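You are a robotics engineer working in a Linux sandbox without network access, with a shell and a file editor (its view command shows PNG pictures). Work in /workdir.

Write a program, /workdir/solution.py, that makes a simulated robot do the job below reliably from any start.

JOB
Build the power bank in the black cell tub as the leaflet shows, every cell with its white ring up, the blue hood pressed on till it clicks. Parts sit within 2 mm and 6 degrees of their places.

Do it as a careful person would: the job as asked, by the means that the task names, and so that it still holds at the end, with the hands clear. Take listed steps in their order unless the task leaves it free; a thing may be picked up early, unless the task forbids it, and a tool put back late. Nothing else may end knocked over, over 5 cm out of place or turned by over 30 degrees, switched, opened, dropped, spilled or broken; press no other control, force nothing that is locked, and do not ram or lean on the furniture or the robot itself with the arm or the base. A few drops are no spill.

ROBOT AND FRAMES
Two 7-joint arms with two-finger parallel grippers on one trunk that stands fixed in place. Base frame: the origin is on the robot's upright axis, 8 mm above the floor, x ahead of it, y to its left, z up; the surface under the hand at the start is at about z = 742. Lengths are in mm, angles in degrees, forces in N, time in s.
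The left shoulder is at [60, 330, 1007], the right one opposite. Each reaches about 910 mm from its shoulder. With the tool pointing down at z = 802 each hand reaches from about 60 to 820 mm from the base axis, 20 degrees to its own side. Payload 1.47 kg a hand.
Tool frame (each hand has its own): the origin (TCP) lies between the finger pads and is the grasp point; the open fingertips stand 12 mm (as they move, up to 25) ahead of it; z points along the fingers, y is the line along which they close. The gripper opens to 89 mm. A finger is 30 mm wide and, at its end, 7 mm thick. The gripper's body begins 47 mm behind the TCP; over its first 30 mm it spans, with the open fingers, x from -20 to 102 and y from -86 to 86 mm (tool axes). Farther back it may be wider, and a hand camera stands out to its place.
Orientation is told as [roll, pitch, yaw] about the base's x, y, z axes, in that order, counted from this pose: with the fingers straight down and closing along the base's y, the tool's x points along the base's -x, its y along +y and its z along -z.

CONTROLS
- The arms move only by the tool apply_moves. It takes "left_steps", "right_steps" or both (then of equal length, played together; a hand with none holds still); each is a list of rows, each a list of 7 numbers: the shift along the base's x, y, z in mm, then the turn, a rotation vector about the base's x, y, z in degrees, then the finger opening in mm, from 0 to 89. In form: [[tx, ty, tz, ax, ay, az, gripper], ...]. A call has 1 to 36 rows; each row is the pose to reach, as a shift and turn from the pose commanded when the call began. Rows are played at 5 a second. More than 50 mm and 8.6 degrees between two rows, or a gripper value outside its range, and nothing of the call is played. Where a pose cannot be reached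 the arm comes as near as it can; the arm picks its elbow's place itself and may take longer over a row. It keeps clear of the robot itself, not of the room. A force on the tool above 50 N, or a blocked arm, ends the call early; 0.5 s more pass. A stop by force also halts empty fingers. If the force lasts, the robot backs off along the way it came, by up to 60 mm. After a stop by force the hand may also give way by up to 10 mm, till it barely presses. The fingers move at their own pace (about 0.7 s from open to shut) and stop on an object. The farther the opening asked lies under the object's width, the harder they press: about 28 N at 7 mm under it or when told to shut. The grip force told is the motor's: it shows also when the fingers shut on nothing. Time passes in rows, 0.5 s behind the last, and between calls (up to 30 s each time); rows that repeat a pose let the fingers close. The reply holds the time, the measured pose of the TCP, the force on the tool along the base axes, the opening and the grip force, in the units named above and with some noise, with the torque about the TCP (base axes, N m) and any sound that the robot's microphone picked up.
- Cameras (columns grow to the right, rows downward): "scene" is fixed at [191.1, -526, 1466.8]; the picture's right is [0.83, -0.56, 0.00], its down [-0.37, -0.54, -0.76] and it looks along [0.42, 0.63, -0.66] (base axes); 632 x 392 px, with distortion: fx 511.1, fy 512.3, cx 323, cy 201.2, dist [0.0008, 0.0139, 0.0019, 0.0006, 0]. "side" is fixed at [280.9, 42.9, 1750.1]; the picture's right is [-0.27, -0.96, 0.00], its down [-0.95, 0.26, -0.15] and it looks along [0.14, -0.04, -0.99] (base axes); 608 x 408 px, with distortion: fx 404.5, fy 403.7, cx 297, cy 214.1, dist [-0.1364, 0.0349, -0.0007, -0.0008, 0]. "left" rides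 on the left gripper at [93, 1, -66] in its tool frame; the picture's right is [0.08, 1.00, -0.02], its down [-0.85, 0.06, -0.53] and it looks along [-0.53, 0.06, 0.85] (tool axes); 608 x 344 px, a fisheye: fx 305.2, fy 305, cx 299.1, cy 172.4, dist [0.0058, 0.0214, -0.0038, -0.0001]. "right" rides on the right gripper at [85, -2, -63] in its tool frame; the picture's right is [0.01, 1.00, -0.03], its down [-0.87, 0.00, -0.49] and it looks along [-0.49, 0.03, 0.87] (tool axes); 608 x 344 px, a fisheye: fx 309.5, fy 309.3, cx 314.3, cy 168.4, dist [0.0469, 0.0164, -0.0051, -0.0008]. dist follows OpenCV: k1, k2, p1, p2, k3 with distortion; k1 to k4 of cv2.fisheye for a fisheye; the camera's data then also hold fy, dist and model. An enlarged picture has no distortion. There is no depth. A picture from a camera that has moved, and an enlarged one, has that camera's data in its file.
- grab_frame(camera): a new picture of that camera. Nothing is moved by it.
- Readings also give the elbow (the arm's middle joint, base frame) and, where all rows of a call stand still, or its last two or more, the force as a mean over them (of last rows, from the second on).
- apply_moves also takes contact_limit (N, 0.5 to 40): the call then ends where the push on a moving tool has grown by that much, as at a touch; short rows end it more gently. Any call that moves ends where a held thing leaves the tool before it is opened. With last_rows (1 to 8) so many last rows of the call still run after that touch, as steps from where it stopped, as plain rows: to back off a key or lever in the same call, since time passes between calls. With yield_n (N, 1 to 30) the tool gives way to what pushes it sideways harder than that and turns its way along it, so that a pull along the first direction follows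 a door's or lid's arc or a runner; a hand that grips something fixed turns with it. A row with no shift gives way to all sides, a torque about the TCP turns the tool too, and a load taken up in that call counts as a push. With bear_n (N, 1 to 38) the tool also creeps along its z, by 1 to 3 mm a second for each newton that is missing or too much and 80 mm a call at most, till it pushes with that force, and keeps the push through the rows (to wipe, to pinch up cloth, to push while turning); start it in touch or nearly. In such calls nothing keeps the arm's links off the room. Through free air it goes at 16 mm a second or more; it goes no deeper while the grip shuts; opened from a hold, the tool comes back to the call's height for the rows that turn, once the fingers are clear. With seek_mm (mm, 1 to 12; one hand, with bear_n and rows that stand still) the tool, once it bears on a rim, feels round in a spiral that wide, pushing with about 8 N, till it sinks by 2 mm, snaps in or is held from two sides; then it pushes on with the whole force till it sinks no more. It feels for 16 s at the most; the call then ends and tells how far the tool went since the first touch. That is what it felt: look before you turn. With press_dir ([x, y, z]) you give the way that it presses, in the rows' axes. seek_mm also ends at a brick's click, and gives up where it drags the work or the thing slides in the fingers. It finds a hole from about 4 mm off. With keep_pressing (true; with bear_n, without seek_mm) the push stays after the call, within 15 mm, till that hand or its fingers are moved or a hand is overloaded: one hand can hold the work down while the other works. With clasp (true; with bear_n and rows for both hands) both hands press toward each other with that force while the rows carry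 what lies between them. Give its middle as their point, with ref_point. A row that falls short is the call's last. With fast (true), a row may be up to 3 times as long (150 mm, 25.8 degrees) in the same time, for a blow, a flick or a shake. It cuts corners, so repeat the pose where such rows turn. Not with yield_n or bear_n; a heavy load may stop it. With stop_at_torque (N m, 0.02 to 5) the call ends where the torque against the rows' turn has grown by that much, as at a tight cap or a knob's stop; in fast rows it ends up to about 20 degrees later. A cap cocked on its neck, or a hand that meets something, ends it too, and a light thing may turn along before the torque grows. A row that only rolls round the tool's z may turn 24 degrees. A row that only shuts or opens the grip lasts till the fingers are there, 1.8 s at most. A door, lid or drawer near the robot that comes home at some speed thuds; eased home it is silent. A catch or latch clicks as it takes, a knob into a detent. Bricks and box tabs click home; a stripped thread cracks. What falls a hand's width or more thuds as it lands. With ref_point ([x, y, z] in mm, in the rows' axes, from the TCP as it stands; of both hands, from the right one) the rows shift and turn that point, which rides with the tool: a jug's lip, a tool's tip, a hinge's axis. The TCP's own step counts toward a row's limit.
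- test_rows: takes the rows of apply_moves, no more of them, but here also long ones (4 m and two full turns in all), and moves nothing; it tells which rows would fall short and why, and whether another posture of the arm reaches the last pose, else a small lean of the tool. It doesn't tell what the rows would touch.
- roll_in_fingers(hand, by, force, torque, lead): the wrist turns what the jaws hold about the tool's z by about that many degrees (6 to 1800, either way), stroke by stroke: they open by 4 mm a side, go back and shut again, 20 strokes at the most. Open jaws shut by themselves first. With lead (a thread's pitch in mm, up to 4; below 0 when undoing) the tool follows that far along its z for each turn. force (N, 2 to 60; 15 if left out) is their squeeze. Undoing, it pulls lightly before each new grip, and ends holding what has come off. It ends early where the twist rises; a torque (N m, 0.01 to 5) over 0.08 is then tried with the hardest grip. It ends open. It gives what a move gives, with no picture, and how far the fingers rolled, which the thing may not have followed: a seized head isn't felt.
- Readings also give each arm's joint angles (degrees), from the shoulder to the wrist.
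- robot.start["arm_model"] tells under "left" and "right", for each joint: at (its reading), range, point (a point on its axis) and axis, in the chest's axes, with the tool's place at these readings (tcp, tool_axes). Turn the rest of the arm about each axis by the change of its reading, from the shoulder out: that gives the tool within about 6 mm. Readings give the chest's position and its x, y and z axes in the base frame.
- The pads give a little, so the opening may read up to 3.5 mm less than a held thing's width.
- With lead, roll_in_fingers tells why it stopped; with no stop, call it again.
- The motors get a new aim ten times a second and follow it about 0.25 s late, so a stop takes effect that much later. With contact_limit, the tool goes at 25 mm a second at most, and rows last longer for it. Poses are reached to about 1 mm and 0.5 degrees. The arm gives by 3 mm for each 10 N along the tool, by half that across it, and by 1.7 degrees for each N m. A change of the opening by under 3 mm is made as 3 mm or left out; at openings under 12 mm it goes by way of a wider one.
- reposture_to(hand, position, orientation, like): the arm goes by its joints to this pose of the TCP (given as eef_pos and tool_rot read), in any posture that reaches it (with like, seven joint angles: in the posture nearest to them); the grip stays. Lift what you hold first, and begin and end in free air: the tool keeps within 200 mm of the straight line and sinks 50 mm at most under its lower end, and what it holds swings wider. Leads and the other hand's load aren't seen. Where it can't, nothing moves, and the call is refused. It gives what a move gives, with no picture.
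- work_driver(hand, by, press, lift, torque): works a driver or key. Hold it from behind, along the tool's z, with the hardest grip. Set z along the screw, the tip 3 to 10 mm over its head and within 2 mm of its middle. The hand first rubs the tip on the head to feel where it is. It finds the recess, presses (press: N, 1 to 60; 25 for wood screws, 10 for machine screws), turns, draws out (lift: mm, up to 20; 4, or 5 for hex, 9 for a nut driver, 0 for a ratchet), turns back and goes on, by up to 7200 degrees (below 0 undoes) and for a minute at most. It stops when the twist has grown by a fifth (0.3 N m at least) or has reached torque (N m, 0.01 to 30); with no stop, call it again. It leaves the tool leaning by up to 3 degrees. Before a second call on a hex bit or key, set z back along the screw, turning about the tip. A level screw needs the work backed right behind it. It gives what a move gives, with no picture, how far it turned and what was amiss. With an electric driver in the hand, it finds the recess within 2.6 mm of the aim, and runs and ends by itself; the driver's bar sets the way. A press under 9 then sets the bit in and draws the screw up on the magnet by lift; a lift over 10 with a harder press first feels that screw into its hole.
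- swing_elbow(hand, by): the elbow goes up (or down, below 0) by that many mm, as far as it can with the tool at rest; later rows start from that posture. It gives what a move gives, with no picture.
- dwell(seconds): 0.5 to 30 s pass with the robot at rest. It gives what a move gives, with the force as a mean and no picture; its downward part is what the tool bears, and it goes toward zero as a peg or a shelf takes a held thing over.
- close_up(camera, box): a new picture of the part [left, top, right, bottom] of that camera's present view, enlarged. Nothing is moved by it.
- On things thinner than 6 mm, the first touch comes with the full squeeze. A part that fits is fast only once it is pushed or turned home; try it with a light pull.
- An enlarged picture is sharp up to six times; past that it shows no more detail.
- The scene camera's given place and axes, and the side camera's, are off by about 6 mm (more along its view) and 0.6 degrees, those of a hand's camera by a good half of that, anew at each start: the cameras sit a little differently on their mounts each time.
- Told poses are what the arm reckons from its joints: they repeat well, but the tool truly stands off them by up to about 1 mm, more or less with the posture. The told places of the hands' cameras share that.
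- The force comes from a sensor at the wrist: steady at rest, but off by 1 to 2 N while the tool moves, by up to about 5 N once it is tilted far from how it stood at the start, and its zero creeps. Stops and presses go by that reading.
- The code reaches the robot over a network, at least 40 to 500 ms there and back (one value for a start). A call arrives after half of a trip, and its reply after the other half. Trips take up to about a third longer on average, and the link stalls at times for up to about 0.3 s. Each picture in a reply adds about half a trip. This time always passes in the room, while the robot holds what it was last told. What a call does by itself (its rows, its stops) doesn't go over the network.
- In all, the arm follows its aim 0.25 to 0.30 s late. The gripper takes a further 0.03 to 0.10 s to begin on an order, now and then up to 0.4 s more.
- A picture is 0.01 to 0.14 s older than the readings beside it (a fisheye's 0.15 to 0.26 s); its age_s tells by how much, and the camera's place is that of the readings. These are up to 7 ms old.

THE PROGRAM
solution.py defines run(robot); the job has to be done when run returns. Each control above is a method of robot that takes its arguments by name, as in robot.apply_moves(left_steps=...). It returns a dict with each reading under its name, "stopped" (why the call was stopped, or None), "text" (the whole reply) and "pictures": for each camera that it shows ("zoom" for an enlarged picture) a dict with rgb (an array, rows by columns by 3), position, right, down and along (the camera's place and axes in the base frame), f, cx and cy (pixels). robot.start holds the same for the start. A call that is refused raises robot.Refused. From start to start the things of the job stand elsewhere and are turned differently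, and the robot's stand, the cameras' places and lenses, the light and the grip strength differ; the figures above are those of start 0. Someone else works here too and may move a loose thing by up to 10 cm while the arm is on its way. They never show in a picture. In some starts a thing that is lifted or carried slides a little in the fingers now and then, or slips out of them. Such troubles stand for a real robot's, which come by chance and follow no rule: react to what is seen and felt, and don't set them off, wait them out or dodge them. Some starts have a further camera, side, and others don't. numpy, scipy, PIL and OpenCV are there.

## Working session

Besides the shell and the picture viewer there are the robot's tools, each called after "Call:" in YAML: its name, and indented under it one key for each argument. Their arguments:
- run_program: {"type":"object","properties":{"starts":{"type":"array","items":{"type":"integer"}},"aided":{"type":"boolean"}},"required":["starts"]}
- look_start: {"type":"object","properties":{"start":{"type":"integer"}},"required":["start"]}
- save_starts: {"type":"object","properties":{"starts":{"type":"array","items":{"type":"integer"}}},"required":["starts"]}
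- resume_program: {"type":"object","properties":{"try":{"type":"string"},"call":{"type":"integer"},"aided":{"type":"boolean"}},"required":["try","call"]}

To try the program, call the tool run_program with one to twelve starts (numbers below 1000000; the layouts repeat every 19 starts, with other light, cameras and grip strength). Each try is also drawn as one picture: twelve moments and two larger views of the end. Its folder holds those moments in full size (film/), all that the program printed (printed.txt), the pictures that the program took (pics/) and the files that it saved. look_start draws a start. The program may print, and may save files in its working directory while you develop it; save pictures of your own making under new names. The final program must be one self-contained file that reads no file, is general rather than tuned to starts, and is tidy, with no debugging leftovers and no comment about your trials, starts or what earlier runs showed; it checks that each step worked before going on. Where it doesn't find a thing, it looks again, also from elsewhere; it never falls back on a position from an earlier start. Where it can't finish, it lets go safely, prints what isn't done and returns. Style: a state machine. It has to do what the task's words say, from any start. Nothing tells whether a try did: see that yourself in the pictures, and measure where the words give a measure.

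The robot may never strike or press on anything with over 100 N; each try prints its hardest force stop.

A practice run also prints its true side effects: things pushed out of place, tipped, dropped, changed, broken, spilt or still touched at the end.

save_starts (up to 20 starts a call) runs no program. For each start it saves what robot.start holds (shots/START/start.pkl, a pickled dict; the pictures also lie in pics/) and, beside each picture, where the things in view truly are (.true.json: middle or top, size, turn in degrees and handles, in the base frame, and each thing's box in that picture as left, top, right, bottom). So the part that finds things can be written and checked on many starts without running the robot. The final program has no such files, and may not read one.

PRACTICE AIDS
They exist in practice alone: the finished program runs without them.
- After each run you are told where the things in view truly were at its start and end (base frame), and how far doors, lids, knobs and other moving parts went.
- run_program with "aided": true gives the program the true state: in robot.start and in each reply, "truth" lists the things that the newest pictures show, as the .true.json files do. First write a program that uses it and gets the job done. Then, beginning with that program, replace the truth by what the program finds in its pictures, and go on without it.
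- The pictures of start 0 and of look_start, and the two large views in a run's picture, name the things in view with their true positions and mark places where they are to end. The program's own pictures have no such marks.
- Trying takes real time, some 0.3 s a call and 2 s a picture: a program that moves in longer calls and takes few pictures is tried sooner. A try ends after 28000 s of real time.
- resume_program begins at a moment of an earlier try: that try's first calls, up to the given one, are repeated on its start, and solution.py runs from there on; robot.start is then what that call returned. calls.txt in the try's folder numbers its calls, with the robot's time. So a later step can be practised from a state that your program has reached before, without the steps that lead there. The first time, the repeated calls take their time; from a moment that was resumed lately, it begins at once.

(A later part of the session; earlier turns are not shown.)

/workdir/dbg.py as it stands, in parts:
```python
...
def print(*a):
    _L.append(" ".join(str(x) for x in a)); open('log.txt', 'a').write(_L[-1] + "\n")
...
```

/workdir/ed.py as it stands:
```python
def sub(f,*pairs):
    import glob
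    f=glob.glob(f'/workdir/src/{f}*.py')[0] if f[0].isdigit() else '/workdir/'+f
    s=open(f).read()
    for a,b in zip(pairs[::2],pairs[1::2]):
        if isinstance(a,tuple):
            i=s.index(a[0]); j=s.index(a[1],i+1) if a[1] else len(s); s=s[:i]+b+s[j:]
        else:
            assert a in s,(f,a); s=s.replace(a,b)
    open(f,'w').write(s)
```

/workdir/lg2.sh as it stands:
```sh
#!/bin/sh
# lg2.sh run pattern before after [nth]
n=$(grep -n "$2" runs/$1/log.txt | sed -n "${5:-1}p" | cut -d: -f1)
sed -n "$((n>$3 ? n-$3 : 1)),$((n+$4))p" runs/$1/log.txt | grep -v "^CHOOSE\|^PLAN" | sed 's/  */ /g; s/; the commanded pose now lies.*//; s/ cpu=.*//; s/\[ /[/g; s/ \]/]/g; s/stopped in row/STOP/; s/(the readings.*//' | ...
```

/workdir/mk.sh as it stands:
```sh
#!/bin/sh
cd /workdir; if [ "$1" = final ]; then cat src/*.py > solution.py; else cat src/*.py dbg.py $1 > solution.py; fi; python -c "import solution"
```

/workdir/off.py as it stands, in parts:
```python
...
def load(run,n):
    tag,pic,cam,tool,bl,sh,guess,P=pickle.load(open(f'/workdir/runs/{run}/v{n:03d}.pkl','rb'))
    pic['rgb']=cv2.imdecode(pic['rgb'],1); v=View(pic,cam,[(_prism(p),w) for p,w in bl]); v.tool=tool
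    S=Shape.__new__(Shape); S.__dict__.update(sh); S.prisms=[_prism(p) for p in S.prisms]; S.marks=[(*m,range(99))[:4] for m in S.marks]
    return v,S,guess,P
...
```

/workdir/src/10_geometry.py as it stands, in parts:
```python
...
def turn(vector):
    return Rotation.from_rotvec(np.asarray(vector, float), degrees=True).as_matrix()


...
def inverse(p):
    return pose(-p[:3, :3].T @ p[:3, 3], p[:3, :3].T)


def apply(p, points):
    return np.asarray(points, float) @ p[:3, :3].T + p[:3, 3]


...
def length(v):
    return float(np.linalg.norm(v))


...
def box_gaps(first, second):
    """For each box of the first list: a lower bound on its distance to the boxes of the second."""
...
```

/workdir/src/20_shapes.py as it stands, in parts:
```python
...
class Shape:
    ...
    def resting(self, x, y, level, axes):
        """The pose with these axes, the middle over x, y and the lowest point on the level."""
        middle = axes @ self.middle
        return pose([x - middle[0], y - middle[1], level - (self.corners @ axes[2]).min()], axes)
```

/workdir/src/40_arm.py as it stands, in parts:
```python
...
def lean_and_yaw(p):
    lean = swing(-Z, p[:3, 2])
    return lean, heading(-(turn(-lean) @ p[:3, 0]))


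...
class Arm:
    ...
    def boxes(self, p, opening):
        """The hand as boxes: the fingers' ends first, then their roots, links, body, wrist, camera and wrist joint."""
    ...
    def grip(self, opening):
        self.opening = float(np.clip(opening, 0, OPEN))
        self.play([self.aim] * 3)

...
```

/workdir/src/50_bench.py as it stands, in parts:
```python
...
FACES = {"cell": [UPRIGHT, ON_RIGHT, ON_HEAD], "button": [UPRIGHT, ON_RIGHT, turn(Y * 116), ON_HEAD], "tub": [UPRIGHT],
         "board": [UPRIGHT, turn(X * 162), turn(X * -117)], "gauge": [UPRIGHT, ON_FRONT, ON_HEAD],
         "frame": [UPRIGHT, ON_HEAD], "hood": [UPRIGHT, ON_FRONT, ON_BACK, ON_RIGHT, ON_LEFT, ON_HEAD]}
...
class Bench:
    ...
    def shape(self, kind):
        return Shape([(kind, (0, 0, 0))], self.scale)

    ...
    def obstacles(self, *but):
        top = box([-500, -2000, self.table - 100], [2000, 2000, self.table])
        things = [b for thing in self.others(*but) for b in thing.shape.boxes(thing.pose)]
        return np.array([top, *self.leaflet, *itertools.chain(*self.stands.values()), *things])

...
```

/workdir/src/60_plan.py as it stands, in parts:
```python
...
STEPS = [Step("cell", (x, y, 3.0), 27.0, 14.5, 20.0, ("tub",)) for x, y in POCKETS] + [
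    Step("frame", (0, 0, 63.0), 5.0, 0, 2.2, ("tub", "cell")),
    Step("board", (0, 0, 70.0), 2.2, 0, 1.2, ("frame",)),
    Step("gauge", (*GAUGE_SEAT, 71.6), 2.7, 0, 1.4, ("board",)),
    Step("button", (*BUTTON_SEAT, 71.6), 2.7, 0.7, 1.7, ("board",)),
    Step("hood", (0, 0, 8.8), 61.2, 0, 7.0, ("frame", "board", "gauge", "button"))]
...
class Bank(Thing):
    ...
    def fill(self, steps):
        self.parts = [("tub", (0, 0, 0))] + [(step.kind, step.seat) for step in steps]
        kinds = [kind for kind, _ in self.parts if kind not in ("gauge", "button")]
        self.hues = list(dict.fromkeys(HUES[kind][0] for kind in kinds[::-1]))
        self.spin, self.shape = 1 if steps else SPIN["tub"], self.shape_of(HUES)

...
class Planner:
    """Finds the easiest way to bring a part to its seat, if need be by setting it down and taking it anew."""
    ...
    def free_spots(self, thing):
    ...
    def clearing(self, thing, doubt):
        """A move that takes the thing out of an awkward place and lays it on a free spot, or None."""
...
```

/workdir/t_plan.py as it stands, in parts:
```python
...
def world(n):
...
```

```bash
cd /workdir && cat > t_btn.py <<'E'
from t_plan import *
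import sys
import matplotlib
E
cat > t_btn.py <<'E'
from t_plan import *
import sys
def sketch(b,th,spots):
    im=np.full((700,900,3),255,np.uint8); f=lambda p:(int(450-p[1]*1.4),int(700-(p[0]-280)*1.4))
    for bx,c in [(x,(0,0,0)) for x in b.obstacles(th)[2:]]+[(x,(0,0,255)) for x in th.shape.boxes(th.pose)]:
        P=np.array([bx[3]+(np.array(s)*bx[4])@bx[:3] for s in itertools.product((-1,1),repeat=3)])
        cv2.polylines(im,[cv2.convexHull(np.array([f(p) for p in P]))],True,c,1)
    for s in spots: cv2.circle(im,f(s),4,(0,160,0),-1)
    for s in b.outline[-2:]: cv2.circle(im,f(s),4,(255,0,0),-1)
    return im
rng=np.random.default_rng(2)
for n in map(int,sys.argv[1:]):
    b,bank=world(n); t0=time.time(); o=[]
    for i,step in enumerate(STEPS[:10]):
        th=min([t for t in b.things if t.kind==step.kind],key=lambda t:length(t.middle-bank.middle)); home=th.middle
        if i in (8,9):
            for k,face in enumerate([FACES[th.kind][1]]*2):
                for _ in range(100):
                    xy=(home+(bank.middle-home)*rng.random()+rng.normal(0,30,3))[:2]
                    th.pose=th.shape.resting(*xy,b.table,turn(Z*rng.random()*360)@face)
                    if box_gaps(th.shape.boxes(th.pose),b.obstacles(th)[1:]).min()>1: break
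                if (n,i,k) in ((6,9,0),(8,9,1),(16,8,0),(17,9,1)):
                    cv2.imwrite(f'/tmp/s{n}.png',sketch(b,th,Planner(b).free_spots(th))); pickle.dump(th.pose,open(f'/tmp/s{n}.pkl','wb'))
        b.things.remove(th); bank.fill(STEPS[:i+1])
E
python t_btn.py 6 0 1 2 3 4 5 7 8; python t_btn.py 9 10 11 12 13 14 15 16 17 18; python - <<'E'
import cv2,numpy as np
I=[cv2.imread(f'/tmp/s{n}.png') for n in (6,8,16,17)]
cv2.imwrite('/tmp/m.png',np.vstack([np.hstack(I[:2]),np.hstack(I[2:])]))
E
```

```text
(no output)
```

View /tmp/m.png

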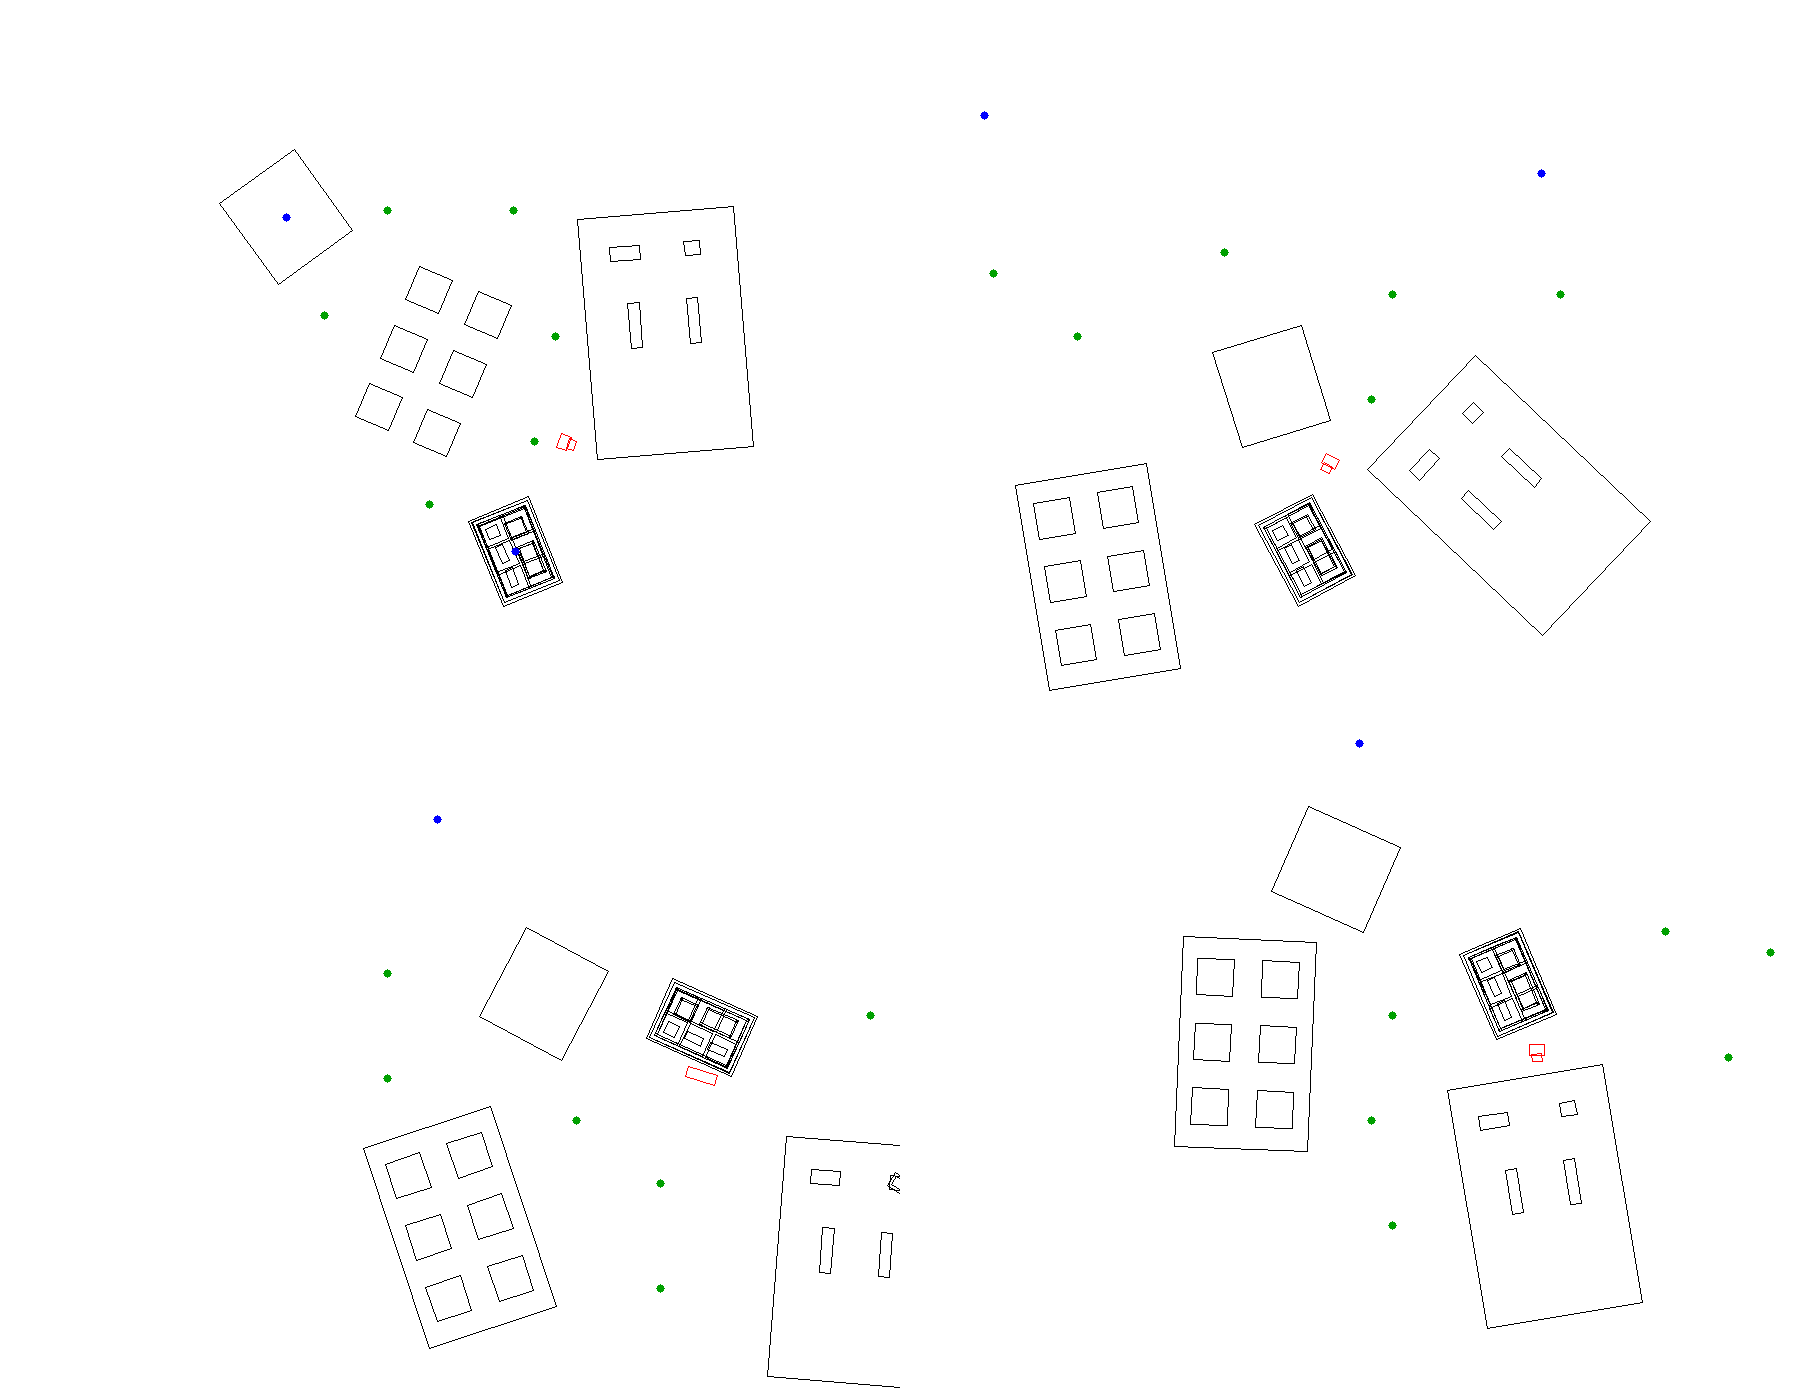

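```bash
cd /workdir && python - <<'E'
from ed import sub
sub('60', '''        spare = (box_gaps(hand, obstacles) - [-0.7, -0.7, -0.7, -0.7, 2, 2, 5, 5, 8, 15, 6, 8, 15]).min()
''', '''        margins = [-0.7] * 4 + ([1, 1, 1, 1] if grip.rough else [2, 2, 5, 5]) + [8, 15, 6, 8, 15]
        spare = (box_gaps(hand, obstacles) - margins).min()
''', '(0, -20, 20)', '(0, -7, 7, -20, 20)', 'min() - 9, local[:, 0].max() + 9, 7)', 'min() - 10, local[:, 0].max() + 10, 9)')
E
cat > t_btn.py <<'E'
from t_plan import *
for n,i0 in ((8,9),(16,8),(17,9)):
    b,bank=world(n); t0=time.time()
    for i,step in enumerate(STEPS[:10]):
        th=min([t for t in b.things if t.kind==step.kind],key=lambda t:length(t.middle-bank.middle))
        if i==i0:
            th.pose=pickle.load(open(f'/tmp/s{n}.pkl','rb')); m=Planner(b).clearing(th,0)
            print(n, m and (m.grip.rank,m.grip.width,lean_and_yaw(m.start@m.grip.tool),apply(inverse(m.start@m.grip.tool),th.middle)),time.time()-t0)
        b.things.remove(th); bank.fill(STEPS[:i+1])
E
python t_btn.py
```

```text
8 (np.float64(10.214852660367448), np.float64(14.608118904179252), (array([ 0., -0.,  0.]), -165.00000000000003), array([-4.93, -0.63, 21.88])) 3.790602445602417
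16 (np.float64(14.807117975591034), np.float64(22.28739856905696), (array([-3.5 , -6.06,  0.  ]), 150.0), array([12.32, -0.  , 25.03])) 5.421663045883179
17 (np.float64(7.82495542355851), np.float64(12.162169489938474), (array([ 1.81, -6.76,  0.  ]), 14.999999999999998), array([ 0.21,  0.56, 22.  ])) 5.128986835479736
```

```bash
cd /workdir && ./mk.sh && cat rs.py
```

```text
import sys,glob,re
for d in sorted(glob.glob(f'/workdir/runs/{sys.argv[1]}_*'),key=lambda d:int(d.split('start')[1])):
    L=open(d+'/log.txt').read().splitlines(); o=[]; ins=0
    for l in L:
        if l.startswith('RESULT'):
            x=[float(v) for v in re.findall(r'-?\d+\.?\d*',l)]; o.append(l.split()[1][:2]+'%+.1f'%x[2]+('(%.1f)'%(x[0]**2+x[1]**2)**.5 if x[0]**2+x[1]**2>1.5 else ''))
        elif 'Setback' in l: o.append('<'+l[9:].replace('the ','')[:16]+'>')
        elif l.startswith('SET_DOWN'): o.append('down')
        elif l.startswith('DROPPED'): o.append('DROP')
        elif 'EXAMINED' in l and l.split()[-1].isdigit() and int(l.split()[-1])>3: o.append('t'+l.split()[-1])
        elif 'SLID' in l: o.append('SLID')
        elif 'STRAY' in l: o.append('~%.1f'%float(l.split()[1]))
        elif l.startswith('ADJUST'): o.append('+') if not o or o[-1][0]!='+' else o.append(o.pop()+'+')
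        elif ' rough ' in l: o.append('PINCH')
        elif 'Traceback' in l: o.append('CRASH')
        elif l.startswith('INSERT'): ins=0; k=0
        elif l[:1].isupper(): 
            if ins and k: o.append('STOPS%d'%k)
            ins=0
        elif ins and 'stopped' in l and float(re.findall(r'-?\d+\.?\d*',l)[2])>1.3: k+=1
        elif 'snap' in l: o.append('snap')
    print(d.split('_')[-1],*o,'|',L[-1][:90])
```

Call:
run_program:
  starts: [38,39,40,41,42,43,44,45,46,47,48,49]
  aided: true

```text
start 38: the program ran to its end; ended at 770 s after 485 calls; force stops 0; side effects: none; picture: runs/033_start38/film.png
truly, at the start (base frame, mm): black cell tub middle [608.0, 87.0, 757.0], turned 49.0 degrees; green round cell middle [342.0, 144.0, 781.0], turned -13.0 degrees; green round cell middle [341.0, 95.0, 781.0], turned -177.0 degrees; green round cell middle [391.0, 143.0, 781.0], turned 111.0 degrees; green round cell middle [390.0, 94.0, 781.0], turned 145.0 degrees; green round cell middle [439.0, 142.0, 781.0], turned -88.0 degrees; green round cell middle [439.0, 93.0, 781.0], turned 118.0 degrees; white contact frame middle [344.0, -8.0, 753.0], turned 93.0 degrees; power board middle [416.0, -35.0, 761.0], turned -97.0 degrees; charge gauge middle [471.0, -18.0, 759.0], turned -97.0 degrees; orange push button middle [465.0, -67.0, 762.0], turned 152.0 degrees; blue hood middle [572.0, -183.0, 767.0], turned 43.0 degrees; grey board rest middle [410.0, -34.0, 749.0], turned -97.0 degrees; grey cell rack middle [390.0, 119.0, 752.0], turned -91.0 degrees; leaflet middle [800.0, -49.0, 885.0], turned -97.0 degrees
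truly, at the end (base frame, mm): black cell tub middle [609.0, 86.0, 757.0], turned 49.0 degrees; green round cell middle [630.0, 95.0, 778.0], turned -32.0 degrees; green round cell middle [616.0, 79.0, 778.0], turned -125.0 degrees; green round cell middle [603.0, 64.0, 778.0], turned 68.0 degrees; green round cell middle [615.0, 109.0, 778.0], turned 106.0 degrees; green round cell middle [601.0, 93.0, 778.0], turned -127.0 degrees; green round cell middle [587.0, 78.0, 778.0], turned 83.0 degrees; white contact frame middle [609.0, 86.0, 811.0], turned 49.0 degrees; power board middle [609.0, 86.0, 820.0], turned 49.0 degrees; charge gauge middle [609.0, 73.0, 819.0], turned -131.0 degrees; orange push button middle [625.0, 94.0, 822.0], turned 108.0 degrees; blue hood middle [609.0, 86.0, 788.0], turned 49.0 degrees
Setback: the hood lies another way round
The power bank is built.

start 39: the program ran to its end; ended at 813 s after 462 calls; force stops 0; side effects: none; picture: runs/033_start39/film.png
truly, at the start (base frame, mm): black cell tub middle [416.0, -33.0, 758.0], turned 63.0 degrees; green round cell middle [380.0, 147.0, 781.0], turned 29.0 degrees; green round cell middle [383.0, 99.0, 781.0], turned 118.0 degrees; green round cell middle [427.0, 150.0, 781.0], turned -97.0 degrees; green round cell middle [430.0, 103.0, 781.0], turned 174.0 degrees; green round cell middle [474.0, 153.0, 781.0], turned 91.0 degrees; green round cell middle [477.0, 106.0, 781.0], turned -61.0 degrees; white contact frame middle [462.0, -110.0, 753.0], turned 70.0 degrees; power board middle [510.0, -149.0, 762.0], turned -115.0 degrees; charge gauge middle [565.0, -147.0, 760.0], turned -115.0 degrees; orange push button middle [542.0, -195.0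, 762.0], turned -115.0 degrees; blue hood middle [662.0, 3.0, 767.0], turned -149.0 degrees; grey cell rack middle [428.0, 126.0, 753.0], turned -86.0 degrees; grey board rest middle [505.0, -147.0, 749.0], turned -115.0 degrees
truly, at the end (base frame, mm): black cell tub middle [416.0, -34.0, 758.0], turned 63.0 degrees; green round cell middle [425.0, -39.0, 778.0], turned 28.0 degrees; green round cell middle [407.0, -30.0, 778.0], turned -172.0 degrees; green round cell middle [416.0, -57.0, 778.0], turned -131.0 degrees; green round cell middle [398.0, -47.0, 778.0], turned 140.0 degrees; green round cell middle [434.0, -21.0, 778.0], turned 97.0 degrees; green round cell middle [416.0, -12.0, 778.0], turned 9.0 degrees; white contact frame middle [416.0, -35.0, 810.0], turned 63.0 degrees; power board middle [416.0, -35.0, 818.0], turned 63.0 degrees; charge gauge middle [419.0, -48.0, 818.0], turned -118.0 degrees; orange push button middle [429.0, -24.0, 820.0], turned 161.0 degrees; blue hood middle [416.0, -34.0, 788.0], turned 63.0 degrees
The power bank is built.

start 40: the program ran to its end; ended at 771 s after 447 calls; force stops 0; side effects: none; picture: runs/033_start40/film.png
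truly, at the start (base frame, mm): black cell tub middle [254.0, 133.0, 771.0], turned 54.0 degrees; green round cell middle [393.0, 144.0, 794.0], turned 27.0 degrees; green round cell middle [414.0, 103.0, 794.0], turned -86.0 degrees; green round cell middle [434.0, 165.0, 794.0], turned -124.0 degrees; green round cell middle [455.0, 124.0, 794.0], turned 16.0 degrees; green round cell middle [476.0, 186.0, 794.0], turned 144.0 degrees; green round cell middle [497.0, 145.0, 794.0], turned 19.0 degrees; white contact frame middle [302.0, -85.0, 768.0], turned 98.0 degrees; power board middle [368.0, -108.0, 776.0], turned -91.0 degrees; charge gauge middle [423.0, -85.0, 774.0], turned -91.0 degrees; orange push button middle [422.0, -136.0, 777.0], turned -70.0 degrees; blue hood middle [524.0, -54.0, 780.0], turned 103.0 degrees; leaflet middle [770.0, -15.0, 884.0], turned -94.0 degrees; grey board rest middle [362.0, -108.0, 764.0], turned -91.0 degrees; grey cell rack middle [445.0, 145.0, 767.0], turned -63.0 degrees
truly, at the end (base frame, mm): black cell tub middle [254.0, 133.0, 771.0], turned 54.0 degrees; green round cell middle [234.0, 123.0, 791.0], turned -69.0 degrees; green round cell middle [246.0, 139.0, 791.0], turned -155.0 degrees; green round cell middle [257.0, 155.0, 791.0], turned 133.0 degrees; green round cell middle [251.0, 111.0, 791.0], turned -47.0 degrees; green round cell middle [262.0, 127.0, 791.0], turned 22.0 degrees; green round cell middle [273.0, 143.0, 791.0], turned -73.0 degrees; white contact frame middle [254.0, 133.0, 822.0], turned -126.0 degrees; power board middle [254.0, 133.0, 830.0], turned 54.0 degrees; charge gauge middle [255.0, 121.0, 830.0], turned 54.0 degrees; orange push button middle [269.0, 142.0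, 832.0], turned -97.0 degrees; blue hood middle [254.0, 133.0, 800.0], turned 54.0 degrees
The power bank is built.

start 41: the program ran to its end; ended at 1169 s after 664 calls; force stops 0; side effects: none; picture: runs/033_start41/film.png
truly, at the start (base frame, mm): black cell tub middle [575.0, -55.0, 757.0], turned 81.0 degrees; green round cell middle [358.0, 124.0, 779.0], turned 77.0 degrees; green round cell middle [358.0, 78.0, 779.0], turned -110.0 degrees; green round cell middle [403.0, 124.0, 779.0], turned -80.0 degrees; green round cell middle [404.0, 78.0, 779.0], turned 122.0 degrees; green round cell middle [429.0, 139.0, 779.0], turned 102.0 degrees; green round cell middle [449.0, 79.0, 779.0], turned 176.0 degrees; white contact frame middle [368.0, -152.0, 753.0], turned 60.0 degrees; power board middle [413.0, -194.0, 761.0], turned 151.0 degrees; charge gauge middle [469.0, -213.0, 759.0], turned -133.0 degrees; orange push button middle [434.0, -251.0, 761.0], turned -45.0 degrees; blue hood middle [625.0, 87.0, 766.0], turned 10.0 degrees; grey board rest middle [409.0, -190.0, 749.0], turned -133.0 degrees; grey cell rack middle [403.0, 101.0, 752.0], turned -90.0 degrees; leaflet middle [762.0, -135.0, 872.0], turned -98.0 degrees
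truly, at the end (base frame, mm): black cell tub middle [576.0, -56.0, 757.0], turned 83.0 degrees; green round cell middle [588.0, -38.0, 777.0], turned 93.0 degrees; green round cell middle [586.0, -57.0, 777.0], turned 154.0 degrees; green round cell middle [584.0, -76.0, 777.0], turned -85.0 degrees; green round cell middle [566.0, -55.0, 777.0], turned 27.0 degrees; green round cell middle [569.0, -36.0, 777.0], turned 70.0 degrees; green round cell middle [564.0, -74.0, 777.0], turned 162.0 degrees; white contact frame middle [576.0, -56.0, 807.0], turned 83.0 degrees; power board middle [576.0, -56.0, 815.0], turned 83.0 degrees; charge gauge middle [583.0, -67.0, 815.0], turned -97.0 degrees; orange push button middle [584.0, -42.0, 817.0], turned -111.0 degrees; blue hood middle [576.0, -56.0, 786.0], turned 83.0 degrees; grey parts rest middle [523.0, -704.0, 749.0], turned -65.0 degrees
Setback: the cell slipped out of the fingers
Setback: the fingers met something on their way to the cell
Setback: the fingers met something on their way to the cell
Setback: the hood slipped out of the fingers
The power bank is built.

start 42: the program ran to its end; ended at 1282 s after 692 calls; force stops 0; side effects: none; picture: runs/033_start42/film.png
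truly, at the start (base frame, mm): black cell tub middle [467.0, 130.0, 774.0], turned 158.0 degrees; green round cell middle [625.0, 99.0, 798.0], turned 140.0 degrees; green round cell middle [613.0, 51.0, 798.0], turned -107.0 degrees; green round cell middle [672.0, 87.0, 798.0], turned -163.0 degrees; green round cell middle [660.0, 39.0, 798.0], turned 33.0 degrees; green round cell middle [720.0, 75.0, 798.0], turned -162.0 degrees; green round cell middle [708.0, 27.0, 798.0], turned -32.0 degrees; white contact frame middle [403.0, -127.0, 769.0], turned 92.0 degrees; power board middle [459.0, -148.0, 777.0], turned 85.0 degrees; charge gauge middle [507.0, -118.0, 775.0], turned -91.0 degrees; orange push button middle [506.0, -166.0, 777.0], turned 65.0 degrees; blue hood middle [654.0, -63.0, 784.0], turned 110.0 degrees; grey board rest middle [452.0, -140.0, 765.0], turned -91.0 degrees; grey cell rack middle [666.0, 63.0, 769.0], turned -104.0 degrees; leaflet middle [867.0, -115.0, 898.0], turned -101.0 degrees
truly, at the end (base frame, mm): black cell tub middle [467.0, 131.0, 774.0], turned 159.0 degrees; green round cell middle [482.0, 114.0, 795.0], turned -145.0 degrees; green round cell middle [464.0, 121.0, 795.0], turned -34.0 degrees; green round cell middle [444.0, 129.0, 795.0], turned -101.0 degrees; green round cell middle [491.0, 133.0, 795.0], turned 102.0 degrees; green round cell middle [471.0, 141.0, 795.0], turned 75.0 degrees; green round cell middle [451.0, 149.0, 795.0], turned 33.0 degrees; white contact frame middle [467.0, 131.0, 828.0], turned 159.0 degrees; power board middle [467.0, 132.0, 837.0], turned 159.0 degrees; charge gauge middle [480.0, 136.0, 837.0], turned 159.0 degrees; orange push button middle [455.0, 144.0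, 839.0], turned 102.0 degrees; blue hood middle [467.0, 131.0, 805.0], turned 159.0 degrees
Setback: the cell slipped out of the fingers
Setback: the cell slipped out of the fingers
Setback: the cell isn't where it was
The power bank is built.

start 43: the program ran to its end; ended at 767 s after 469 calls; force stops 0; side effects: none; picture: runs/033_start43/film.png
truly, at the start (base frame, mm): black cell tub middle [564.0, -116.0, 759.0], turned 177.0 degrees; green round cell middle [341.0, 152.0, 783.0], turned 160.0 degrees; green round cell middle [316.0, 110.0, 783.0], turned 158.0 degrees; green round cell middle [383.0, 128.0, 783.0], turned 67.0 degrees; green round cell middle [359.0, 85.0, 783.0], turned -126.0 degrees; green round cell middle [426.0, 104.0, 783.0], turned -162.0 degrees; green round cell middle [401.0, 61.0, 783.0], turned 138.0 degrees; white contact frame middle [315.0, -35.0, 754.0], turned 96.0 degrees; power board middle [382.0, -58.0, 762.0], turned -96.0 degrees; charge gauge middle [439.0, -38.0, 761.0], turned -96.0 degrees; orange push button middle [433.0, -91.0, 763.0], turned 62.0 degrees; blue hood middle [593.0, 59.0, 768.0], turned -8.0 degrees; grey cell rack middle [371.0, 107.0, 754.0], turned -120.0 degrees; grey board rest middle [376.0, -57.0, 750.0], turned -96.0 degrees; leaflet middle [780.0, 76.0, 882.0], turned -82.0 degrees
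truly, at the end (base frame, mm): black cell tub middle [564.0, -116.0, 759.0], turned 178.0 degrees; green round cell middle [544.0, -106.0, 780.0], turned -169.0 degrees; green round cell middle [565.0, -106.0, 780.0], turned -166.0 degrees; green round cell middle [585.0, -106.0, 780.0], turned -169.0 degrees; green round cell middle [543.0, -126.0, 780.0], turned -104.0 degrees; green round cell middle [564.0, -127.0, 780.0], turned -37.0 degrees; green round cell middle [584.0, -127.0, 780.0], turned 168.0 degrees; white contact frame middle [564.0, -116.0, 812.0], turned 178.0 degrees; power board middle [565.0, -117.0, 821.0], turned 178.0 degrees; charge gauge middle [576.0, -108.0, 821.0], turned -2.0 degrees; orange push button middle [549.0, -109.0, 823.0], turned 54.0 degrees; blue hood middle [564.0, -116.0, 790.0], turned 178.0 degrees
The power bank is built.

start 44: the program ran to its end; ended at 1002 s after 681 calls; force stops 0; side effects: none; picture: runs/033_start44/film.png
truly, at the start (base frame, mm): black cell tub middle [386.0, -47.0, 756.0], turned 22.0 degrees; green round cell middle [489.0, 51.0, 778.0], turned 169.0 degrees; green round cell middle [471.0, 9.0, 779.0], turned -57.0 degrees; green round cell middle [531.0, 33.0, 778.0], turned -90.0 degrees; green round cell middle [513.0, -9.0, 778.0], turned 143.0 degrees; green round cell middle [573.0, 15.0, 778.0], turned -49.0 degrees; green round cell middle [555.0, -27.0, 778.0], turned -17.0 degrees; white contact frame middle [496.0, -159.0, 752.0], turned 106.0 degrees; power board middle [552.0, -153.0, 760.0], turned 101.0 degrees; charge gauge middle [599.0, -125.0, 759.0], turned -84.0 degrees; orange push button middle [603.0, -173.0, 761.0], turned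 -102.0 degrees; blue hood middle [625.0, 117.0, 765.0], turned 126.0 degrees; grey board rest middle [547.0, -154.0, 748.0], turned -84.0 degrees; grey cell rack middle [522.0, 12.0, 751.0], turned -113.0 degrees
truly, at the end (base frame, mm): black cell tub middle [385.0, -48.0, 756.0], turned 22.0 degrees; green round cell middle [399.0, -31.0, 776.0], turned 100.0 degrees; green round cell middle [363.0, -46.0, 776.0], turned -147.0 degrees; green round cell middle [370.0, -64.0, 776.0], turned -159.0 degrees; green round cell middle [381.0, -39.0, 776.0], turned 45.0 degrees; green round cell middle [406.0, -50.0, 776.0], turned -147.0 degrees; green round cell middle [388.0, -57.0, 776.0], turned -147.0 degrees; white contact frame middle [384.0, -48.0, 806.0], turned 22.0 degrees; power board middle [384.0, -48.0, 814.0], turned 22.0 degrees; charge gauge middle [379.0, -59.0, 814.0], turned 22.0 degrees; orange push button middle [401.0, -48.0, 816.0], turned -56.0 degrees; blue hood middle [385.0, -48.0, 785.0], turned 22.0 degrees
Setback: the frame slipped out of the fingers
Setback: the hood isn't where it was
The power bank is built.

start 45: the program ran to its end; ended at 706 s after 473 calls; force stops 0; side effects: none; picture: runs/033_start45/film.png
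truly, at the start (base frame, mm): black cell tub middle [369.0, 118.0, 769.0], turned 128.0 degrees; green round cell middle [495.0, 140.0, 791.0], turned 87.0 degrees; green round cell middle [472.0, 101.0, 791.0], turned -77.0 degrees; green round cell middle [534.0, 117.0, 791.0], turned 45.0 degrees; green round cell middle [511.0, 78.0, 791.0], turned -150.0 degrees; green round cell middle [572.0, 94.0, 791.0], turned 173.0 degrees; green round cell middle [549.0, 55.0, 791.0], turned 168.0 degrees; white contact frame middle [407.0, -93.0, 764.0], turned -76.0 degrees; power board middle [471.0, -101.0, 772.0], turned -97.0 degrees; charge gauge middle [528.0, -84.0, 770.0], turned -97.0 degrees; orange push button middle [523.0, -132.0, 773.0], turned -130.0 degrees; blue hood middle [485.0, -226.0, 777.0], turned -64.0 degrees; grey board rest middle [464.0, -100.0, 761.0], turned -97.0 degrees; grey cell rack middle [522.0, 98.0, 764.0], turned -121.0 degrees; leaflet middle [784.0, 1.0, 889.0], turned -94.0 degrees
truly, at the end (base frame, mm): black cell tub middle [371.0, 120.0, 769.0], turned 129.0 degrees; green round cell middle [363.0, 114.0, 788.0], turned 168.0 degrees; green round cell middle [375.0, 99.0, 788.0], turned -11.0 degrees; green round cell middle [391.0, 111.0, 788.0], turned 119.0 degrees; green round cell middle [352.0, 129.0, 788.0], turned -87.0 degrees; green round cell middle [367.0, 141.0, 788.0], turned -117.0 degrees; green round cell middle [379.0, 125.0, 788.0], turned 143.0 degrees; white contact frame middle [371.0, 120.0, 818.0], turned -52.0 degrees; power board middle [371.0, 119.0, 826.0], turned 128.0 degrees; charge gauge middle [383.0, 117.0, 826.0], turned -52.0 degrees; orange push button middle [367.0, 135.0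, 828.0], turned -132.0 degrees; blue hood middle [371.0, 120.0, 797.0], turned 129.0 degrees
The power bank is built.

start 46: the program ran to its end; ended at 1189 s after 625 calls; force stops 0; side effects: none; picture: runs/033_start46/film.png
truly, at the start (base frame, mm): black cell tub middle [387.0, 32.0, 762.0], turned -152.0 degrees; green round cell middle [319.0, 196.0, 784.0], turned 127.0 degrees; green round cell middle [327.0, 150.0, 784.0], turned 153.0 degrees; green round cell middle [365.0, 203.0, 784.0], turned 124.0 degrees; green round cell middle [372.0, 158.0, 784.0], turned -38.0 degrees; green round cell middle [410.0, 211.0, 784.0], turned 123.0 degrees; green round cell middle [417.0, 166.0, 784.0], turned -163.0 degrees; white contact frame middle [387.0, -133.0, 758.0], turned 140.0 degrees; power board middle [438.0, -96.0, 766.0], turned 167.0 degrees; charge gauge middle [448.0, -53.0, 765.0], turned -44.0 degrees; orange push button middle [485.0, -88.0, 767.0], turned 141.0 degrees; blue hood middle [504.0, 56.0, 771.0], turned -73.0 degrees; grey cell rack middle [368.0, 181.0, 757.0], turned -80.0 degrees; grey board rest middle [426.0, -111.0, 754.0], turned -44.0 degrees; leaflet middle [762.0, 53.0, 874.0], turned -96.0 degrees
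truly, at the end (base frame, mm): black cell tub middle [387.0, 37.0, 762.0], turned -155.0 degrees; green round cell middle [392.0, 28.0, 781.0], turned 37.0 degrees; green round cell middle [383.0, 45.0, 781.0], turned -8.0 degrees; green round cell middle [374.0, 20.0, 781.0], turned 58.0 degrees; green round cell middle [366.0, 37.0, 781.0], turned 171.0 degrees; green round cell middle [409.0, 36.0, 781.0], turned -10.0 degrees; green round cell middle [401.0, 54.0, 781.0], turned 34.0 degrees; white contact frame middle [388.0, 37.0, 812.0], turned 25.0 degrees; power board middle [387.0, 37.0, 820.0], turned 25.0 degrees; charge gauge middle [382.0, 26.0, 820.0], turned 25.0 degrees; orange push button middle [404.0, 37.0, 822.0], turned 74.0 degrees; blue hood middle [387.0, 37.0, 791.0], turned 25.0 degrees; grey parts rest middle [567.0, -528.0, 754.0], turned -91.0 degrees
Setback: the frame slipped out of the fingers
Setback: the frame slipped out of the fingers
The power bank is built.

start 47: the program ran to its end; ended at 1037 s after 717 calls; force stops 0; side effects: none; picture: runs/033_start47/film.png
truly, at the start (base frame, mm): black cell tub middle [333.0, -244.0, 768.0], turned -135.0 degrees; green round cell middle [522.0, 32.0, 791.0], turned 163.0 degrees; green round cell middle [535.0, -11.0, 791.0], turned 63.0 degrees; green round cell middle [565.0, 46.0, 791.0], turned 173.0 degrees; green round cell middle [579.0, 3.0, 791.0], turned -139.0 degrees; green round cell middle [608.0, 60.0, 791.0], turned 18.0 degrees; green round cell middle [622.0, 17.0, 791.0], turned 172.0 degrees; white contact frame middle [452.0, -236.0, 765.0], turned -90.0 degrees; power board middle [504.0, -261.0, 774.0], turned -100.0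 degrees; charge gauge middle [556.0, -247.0, 772.0], turned -100.0 degrees; orange push button middle [548.0, -295.0, 774.0], turned 47.0 degrees; blue hood middle [514.0, -101.0, 777.0], turned -139.0 degrees; grey board rest middle [499.0, -260.0, 761.0], turned -100.0 degrees; grey cell rack middle [572.0, 24.0, 764.0], turned -72.0 degrees; leaflet middle [784.0, -122.0, 884.0], turned -94.0 degrees
truly, at the end (base frame, mm): black cell tub middle [333.0, -244.0, 768.0], turned -134.0 degrees; green round cell middle [325.0, -237.0, 788.0], turned 127.0 degrees; green round cell middle [312.0, -251.0, 788.0], turned 49.0 degrees; green round cell middle [326.0, -265.0, 788.0], turned 123.0 degrees; green round cell middle [339.0, -223.0, 788.0], turned -144.0 degrees; green round cell middle [353.0, -236.0, 788.0], turned 8.0 degrees; green round cell middle [340.0, -250.0, 788.0], turned -165.0 degrees; white contact frame middle [333.0, -243.0, 818.0], turned -134.0 degrees; power board middle [333.0, -244.0, 826.0], turned 46.0 degrees; charge gauge middle [332.0, -256.0, 826.0], turned -134.0 degrees; orange push button middle [348.0, -237.0, 828.0], turned -53.0 degrees; blue hood middle [333.0, -244.0, 797.0], turned 46.0 degrees
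Setback: the cell slipped out of the fingers
Setback: the cell slipped out of the fingers
Setback: the cell slipped out of the fingers
Setback: the cell slipped out of the fingers
Setback: the hood lies another way round
The power bank is built.

start 48: the program ran to its end; ended at 695 s after 449 calls; force stops 0; side effects: none; picture: runs/033_start48/film.png
truly, at the start (base frame, mm): black cell tub middle [317.0, -236.0, 763.0], turned -29.0 degrees; green round cell middle [429.0, 87.0, 786.0], turned -90.0 degrees; green round cell middle [441.0, 42.0, 786.0], turned 76.0 degrees; green round cell middle [474.0, 98.0, 786.0], turned -56.0 degrees; green round cell middle [485.0, 54.0, 786.0], turned 171.0 degrees; green round cell middle [518.0, 110.0, 786.0], turned 122.0 degrees; green round cell middle [530.0, 66.0, 786.0], turned -154.0 degrees; white contact frame middle [307.0, -110.0, 760.0], turned 93.0 degrees; power board middle [372.0, -79.0, 768.0], turned 108.0 degrees; charge gauge middle [418.0, -40.0, 766.0], turned -72.0 degrees; orange push button middle [432.0, -86.0, 769.0], turned -46.0 degrees; blue hood middle [329.0, 91.0, 772.0], turned -36.0 degrees; grey cell rack middle [480.0, 76.0, 759.0], turned -75.0 degrees; grey board rest middle [366.0, -81.0, 756.0], turned -72.0 degrees; leaflet middle [698.0, -9.0, 873.0], turned -93.0 degrees
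truly, at the end (base frame, mm): black cell tub middle [318.0, -237.0, 763.0], turned -30.0 degrees; green round cell middle [296.0, -236.0, 783.0], turned -29.0 degrees; green round cell middle [330.0, -256.0, 783.0], turned 110.0 degrees; green round cell middle [340.0, -239.0, 783.0], turned 4.0 degrees; green round cell middle [313.0, -246.0, 783.0], turned -153.0 degrees; green round cell middle [306.0, -219.0, 783.0], turned -160.0 degrees; green round cell middle [323.0, -229.0, 783.0], turned -1.0 degrees; white contact frame middle [318.0, -238.0, 814.0], turned -30.0 degrees; power board middle [318.0, -238.0, 822.0], turned 150.0 degrees; charge gauge middle [330.0, -236.0, 822.0], turned 150.0 degrees; orange push button middle [308.0, -224.0, 824.0], turned -45.0 degrees; blue hood middle [318.0, -237.0, 792.0], turned 150.0 degrees
The power bank is built.

start 49: the program ran to its end; ended at 1048 s after 644 calls; force stops 0; side effects: none; picture: runs/033_start49/film.png
truly, at the start (base frame, mm): black cell tub middle [555.0, -168.0, 773.0], turned 167.0 degrees; green round cell middle [340.0, 142.0, 795.0], turned 2.0 degrees; green round cell middle [331.0, 98.0, 795.0], turned 40.0 degrees; green round cell middle [367.0, 115.0, 795.0], turned -39.0 degrees; green round cell middle [375.0, 88.0, 795.0], turned -37.0 degrees; green round cell middle [428.0, 123.0, 795.0], turned -171.0 degrees; green round cell middle [419.0, 78.0, 795.0], turned -75.0 degrees; white contact frame middle [386.0, -41.0, 769.0], turned 54.0 degrees; power board middle [448.0, -51.0, 776.0], turned -113.0 degrees; charge gauge middle [505.0, -47.0, 775.0], turned -113.0 degrees; orange push button middle [484.0, -96.0, 777.0], turned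 119.0 degrees; blue hood middle [618.0, -38.0, 781.0], turned 179.0 degrees; grey cell rack middle [379.0, 110.0, 768.0], turned -102.0 degrees; grey board rest middle [442.0, -49.0, 765.0], turned -113.0 degrees
truly, at the end (base frame, mm): black cell tub middle [556.0, -168.0, 772.0], turned 167.0 degrees; green round cell middle [539.0, -154.0, 792.0], turned 22.0 degrees; green round cell middle [558.0, -158.0, 792.0], turned 20.0 degrees; green round cell middle [577.0, -162.0, 792.0], turned -26.0 degrees; green round cell middle [554.0, -177.0, 792.0], turned -45.0 degrees; green round cell middle [535.0, -173.0, 792.0], turned -113.0 degrees; green round cell middle [572.0, -181.0, 792.0], turned -59.0 degrees; white contact frame middle [556.0, -168.0, 822.0], turned 167.0 degrees; power board middle [556.0, -168.0, 830.0], turned 167.0 degrees; charge gauge middle [567.0, -163.0, 830.0], turned -13.0 degrees; orange push button middle [543.0, -159.0, 832.0], turned 39.0 degrees; blue hood middle [556.0, -168.0, 801.0], turned 167.0 degrees
Setback: the button didn't go in
Setback: the button didn't go in
Setback: the hood lies another way round
The power bank is built.
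```

```bash
cd /workdir && python rs.py 033 | sed 's/ce[+-][0-9.]* /c /g' | cut -c1-330; W=150 ./lg2.sh 033_start49 '^GRASP button' 5 42
```

```text
start38 c c c c c c ~0.7 fr+1.0 ~0.5 bo-0.5 ~0.4 ga+0.5 ~0.2 bu+1.1 t90 <hood lies anothe> down ho+0.1 snap | The power bank is built.
start39 c c c c c c ~0.8 fr-0.6 ~0.5 bo-0.1 ~0.4 ga-0.2 ~0.2 bu-0.5(1.4) t90 down ho-1.5 snap | The power bank is built.
start40 c c c c c c ~0.6 fr+0.1 ~0.6 bo+0.6 ~0.5 ga+1.1 ~0.3 bu+1.0 t90 down SLID ho+0.8 snap | The power bank is built.
start41 ce-0.0(1.8) c c c c <cell slipped out> t90 <fingers met some> t90 <fingers met some> t90 PINCH down t90 down c ~0.5 fr+0.2 ~0.4 bo+0.1 ~0.3 ga-0.2(1.7) ~0.3 bu-0.1(1.9) t90 down <hood slipped out> ho-0.4 snap | The power bank is built.
start42 c c c c down <cell slipped out> c down <cell slipped out> t90 <cell isn't where> t90 down c ~0.3 fr-0.5 ~0.4 bo-0.4 ~0.4 ga+0.4 ~0.9 bu-0.0 t90 down t90 down ++ ho-0.9(1.6) snap | The power bank is built.
start43 c c c c c c ~0.0 fr+0.3 ~0.8 bo-1.1 ~0.5 ga-0.1 ~0.2 bu-0.2(2.3) t90 down + ho+0.4 snap | The power bank is built.
start44 c c c c c c <frame slipped ou> t180 down t180 down ~0.7 fr+0.4 ~0.4 bo+0.2 ~0.3 ga+0.0 ~0.2 bu-0.5(1.5) t90 down t90 <hood isn't where> t90 down + ho-0.2 snap | The power bank is built.
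start45 c c c c c c ~0.4 fr+0.6 ~0.4 bo+0.4 ~0.4 ga+0.6 ~0.3 bu+0.6 t90 down ho+0.8 snap | The power bank is built.
start46 + c c c c c c <frame slipped ou> <frame slipped ou> t180 down down ~0.8 fr+0.9 ~0.4 bo+0.9 ~0.5 ga+1.3 ~0.8 bu+0.8 t90 down t90 down + ho-0.5 snap | The power bank is built.
start47 <cell slipped out> t90 down <cell slipped out> t90 down <cell slipped out> t90 <cell slipped out> t90 down c c c c c c ~1.1 fr-0.5 ++ ~0.4 bo+0.7 ~0.4 ga+0.2 ~0.5 bu+0.1 t90 <hood lies anothe> down ++ ho+1.0 snap | The power bank is built.
start48 c c c c c c ~0.4 fr-0.6 ~0.3 bo+0.2 ~0.3 ga+1.0 ~0.3 bu+0.5 t90 down ho+0.3 snap | The power bank is built.
start49 c c c c c c ~0.5 fr+0.8 ~0.2 bo+0.0 ~0.3 ga+0.1 SLID ++++++++++++ <button didn't go> ++++++++++++ <button didn't go> down ~0.5 bu+0.0 t90 <hood lies anothe> down ho+0.0 snap | The power bank is built.
 right w10 final True [472. -100. 797.] lean [1. -8.] yaw -157 strain 0.6 [535. -162. 854.] lean [0. 0.] yaw -152 strain 0.0
APPROACH button right t=578
 v80 loc 0.97 113 [-0.16 -0.41 -4.07] [-0. 0.03 7.57]
 v81 loc 0.93 117 [-1.57 -0.98 0.35] [-0.03 0.02 4.71]
 joint 0.96 [483.71 -96.2 770.75] axis [-0.13 -0.05 0.99] yaw 24.74
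GRASP button right t=589
 mv [-0.16 0.13 0.25] [-0.13 -0.26 -0.15] F [0.2 -0.5 -0.5] w 21.6 
 mv [-0.26 0.03 0.05] [-0.16 -0.16 -0.15] F [0.2 0.2 -0.2] w 21.6 4 
 mv [-0.24 0.13 0.15] [-0.11 -0.24 -0.14] F [0.2 0. -0.2] w 10.4 
 mv [-0.16 -0.37 -0.15] [-0.13 -0.26 -0.15] F [0.1 -0.1 -0.4] w 10.4 
ALIGN button right t=597
 v82 loc 0.78 423 [-0.17 0.9 1.] [0.01 0.01 0.02]
 v83 loc 0.80 323 [0.24 -0.17 -0.25] [0.02 -0.01 -0.05]
 joint 0.75 [555.67 -166.95 759.33] axis [0. -0. 1.] yaw 168.10
 v84 hold 1.00 74 [-0.68 -0.41 -0.01] [-2.17 4.04 -0.03]
 SLID [-0.3 0. 0.] [-0. -4.6 0.] tilt 5 true-est [0.5 0.1 -0.8] tilt 8
INSERT button right t=603
 mv [0.06 -0.38 18.17] [-0.01 0.17 -0.02] F [0.2 -0.2 -0.3] w 10.4 
 mv [0.43 -0.42 5.15] [-0.03 0.27 -0.02] F [0.1 -0.2 -0.3] w 10.4 4 
 mv [-0.2 -0.46 1.65] [-0.13 0.25 0.07] F [0.1 0.2 2.1] w 10.4 4 
ADJUST button right t=610
 v85 just 0.76 251 [-0.57 -0.32 0.] [-0. 0. -0.18]
INSERT button right t=611
 mv [0.14 -0.46 4.75] [-0.03 0.27 0.16] F [0.3 -0.2 -0.1] w 10.4 
 mv [0.14 -0.46 4.75] [-0.03 0.27 0.16] F [0.1 -0.3 -0.2] w 10.4 5 
 mv [0.15 -0.45 2.03] [-0.15 -0.16 0.24] F [0.2 -0.1 2.] w 10.4 5 
ADJUST button right t=616
 v86 just 0.79 250 [0.02 -0.3 0.] [0. 0. -0.33]
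INSERT button right t=618
 mv [0.35 -0.31 4.92] [-0.06 -0.14 0.07] F [0.1 -0.2 -0.2] w 10.4 
 mv [0.32 -0.42 4.92] [-0.06 -0.14 -0.03] F [-0.1 -0.2 -0.2] w 10.4 10 
 mv [-0.06 -0.33 1.93] [-0.15 -0.16 0.06] F [0.4 -0.1 2.2] w 10.4 10 
ADJUST button right t=623
 v87 just 0.70 251 [-0.31 -0.33 0.] [0.01 -0. -0.25]
 v88 hold 1.00 72 [-0.25 -0.14 -0.] [-1.12 2.15 0.03]
 hold [-0. 0. 0.] [0. -2.4 -0.] tilt 2 true-est [0.4 0.7 0.1] tilt 3
INSERT button right t=624
 mv [0.89 -0.05 5.52] [0.1 0.12 -0.23] F [0.1 -0.3 -0.4] w 10.4 
 mv [0.92 0.27 4.1] [0.18 0.23 -0.21] F [-0.1 -0.3 -0.3] w 10.4 6 
 mv [1.41 0.08 2.3] [0.08 0.21 -0.23] F [-0.8 -0.9 3.1] w 10.4 6 
ADJUST button right t=630
 v89 just 0.76 257 [0.06 0.34 0.] [0.02 0. -0.03]
INSERT button right t=631
 mv [-0.21 -0.17 4.7] [0.06 0.22 -0.2] F [-0.2 -0.4 -0.1] w 10.4 
 mv [-0.21 -0.17 4.5] [0.06 0.22 -0.2] F [0. -0.3 -0.1] w 10.4 6 
 mv [-0.59 -0.33 2.14] [0.1 0.02 -0.2] F [0.1 -0.2 3.2] w 10.4 6 
ADJUST button right t=636
 v90 just 0.76 261 [-0.12 -0.27 0.] [0.01 0. -0.01]
```

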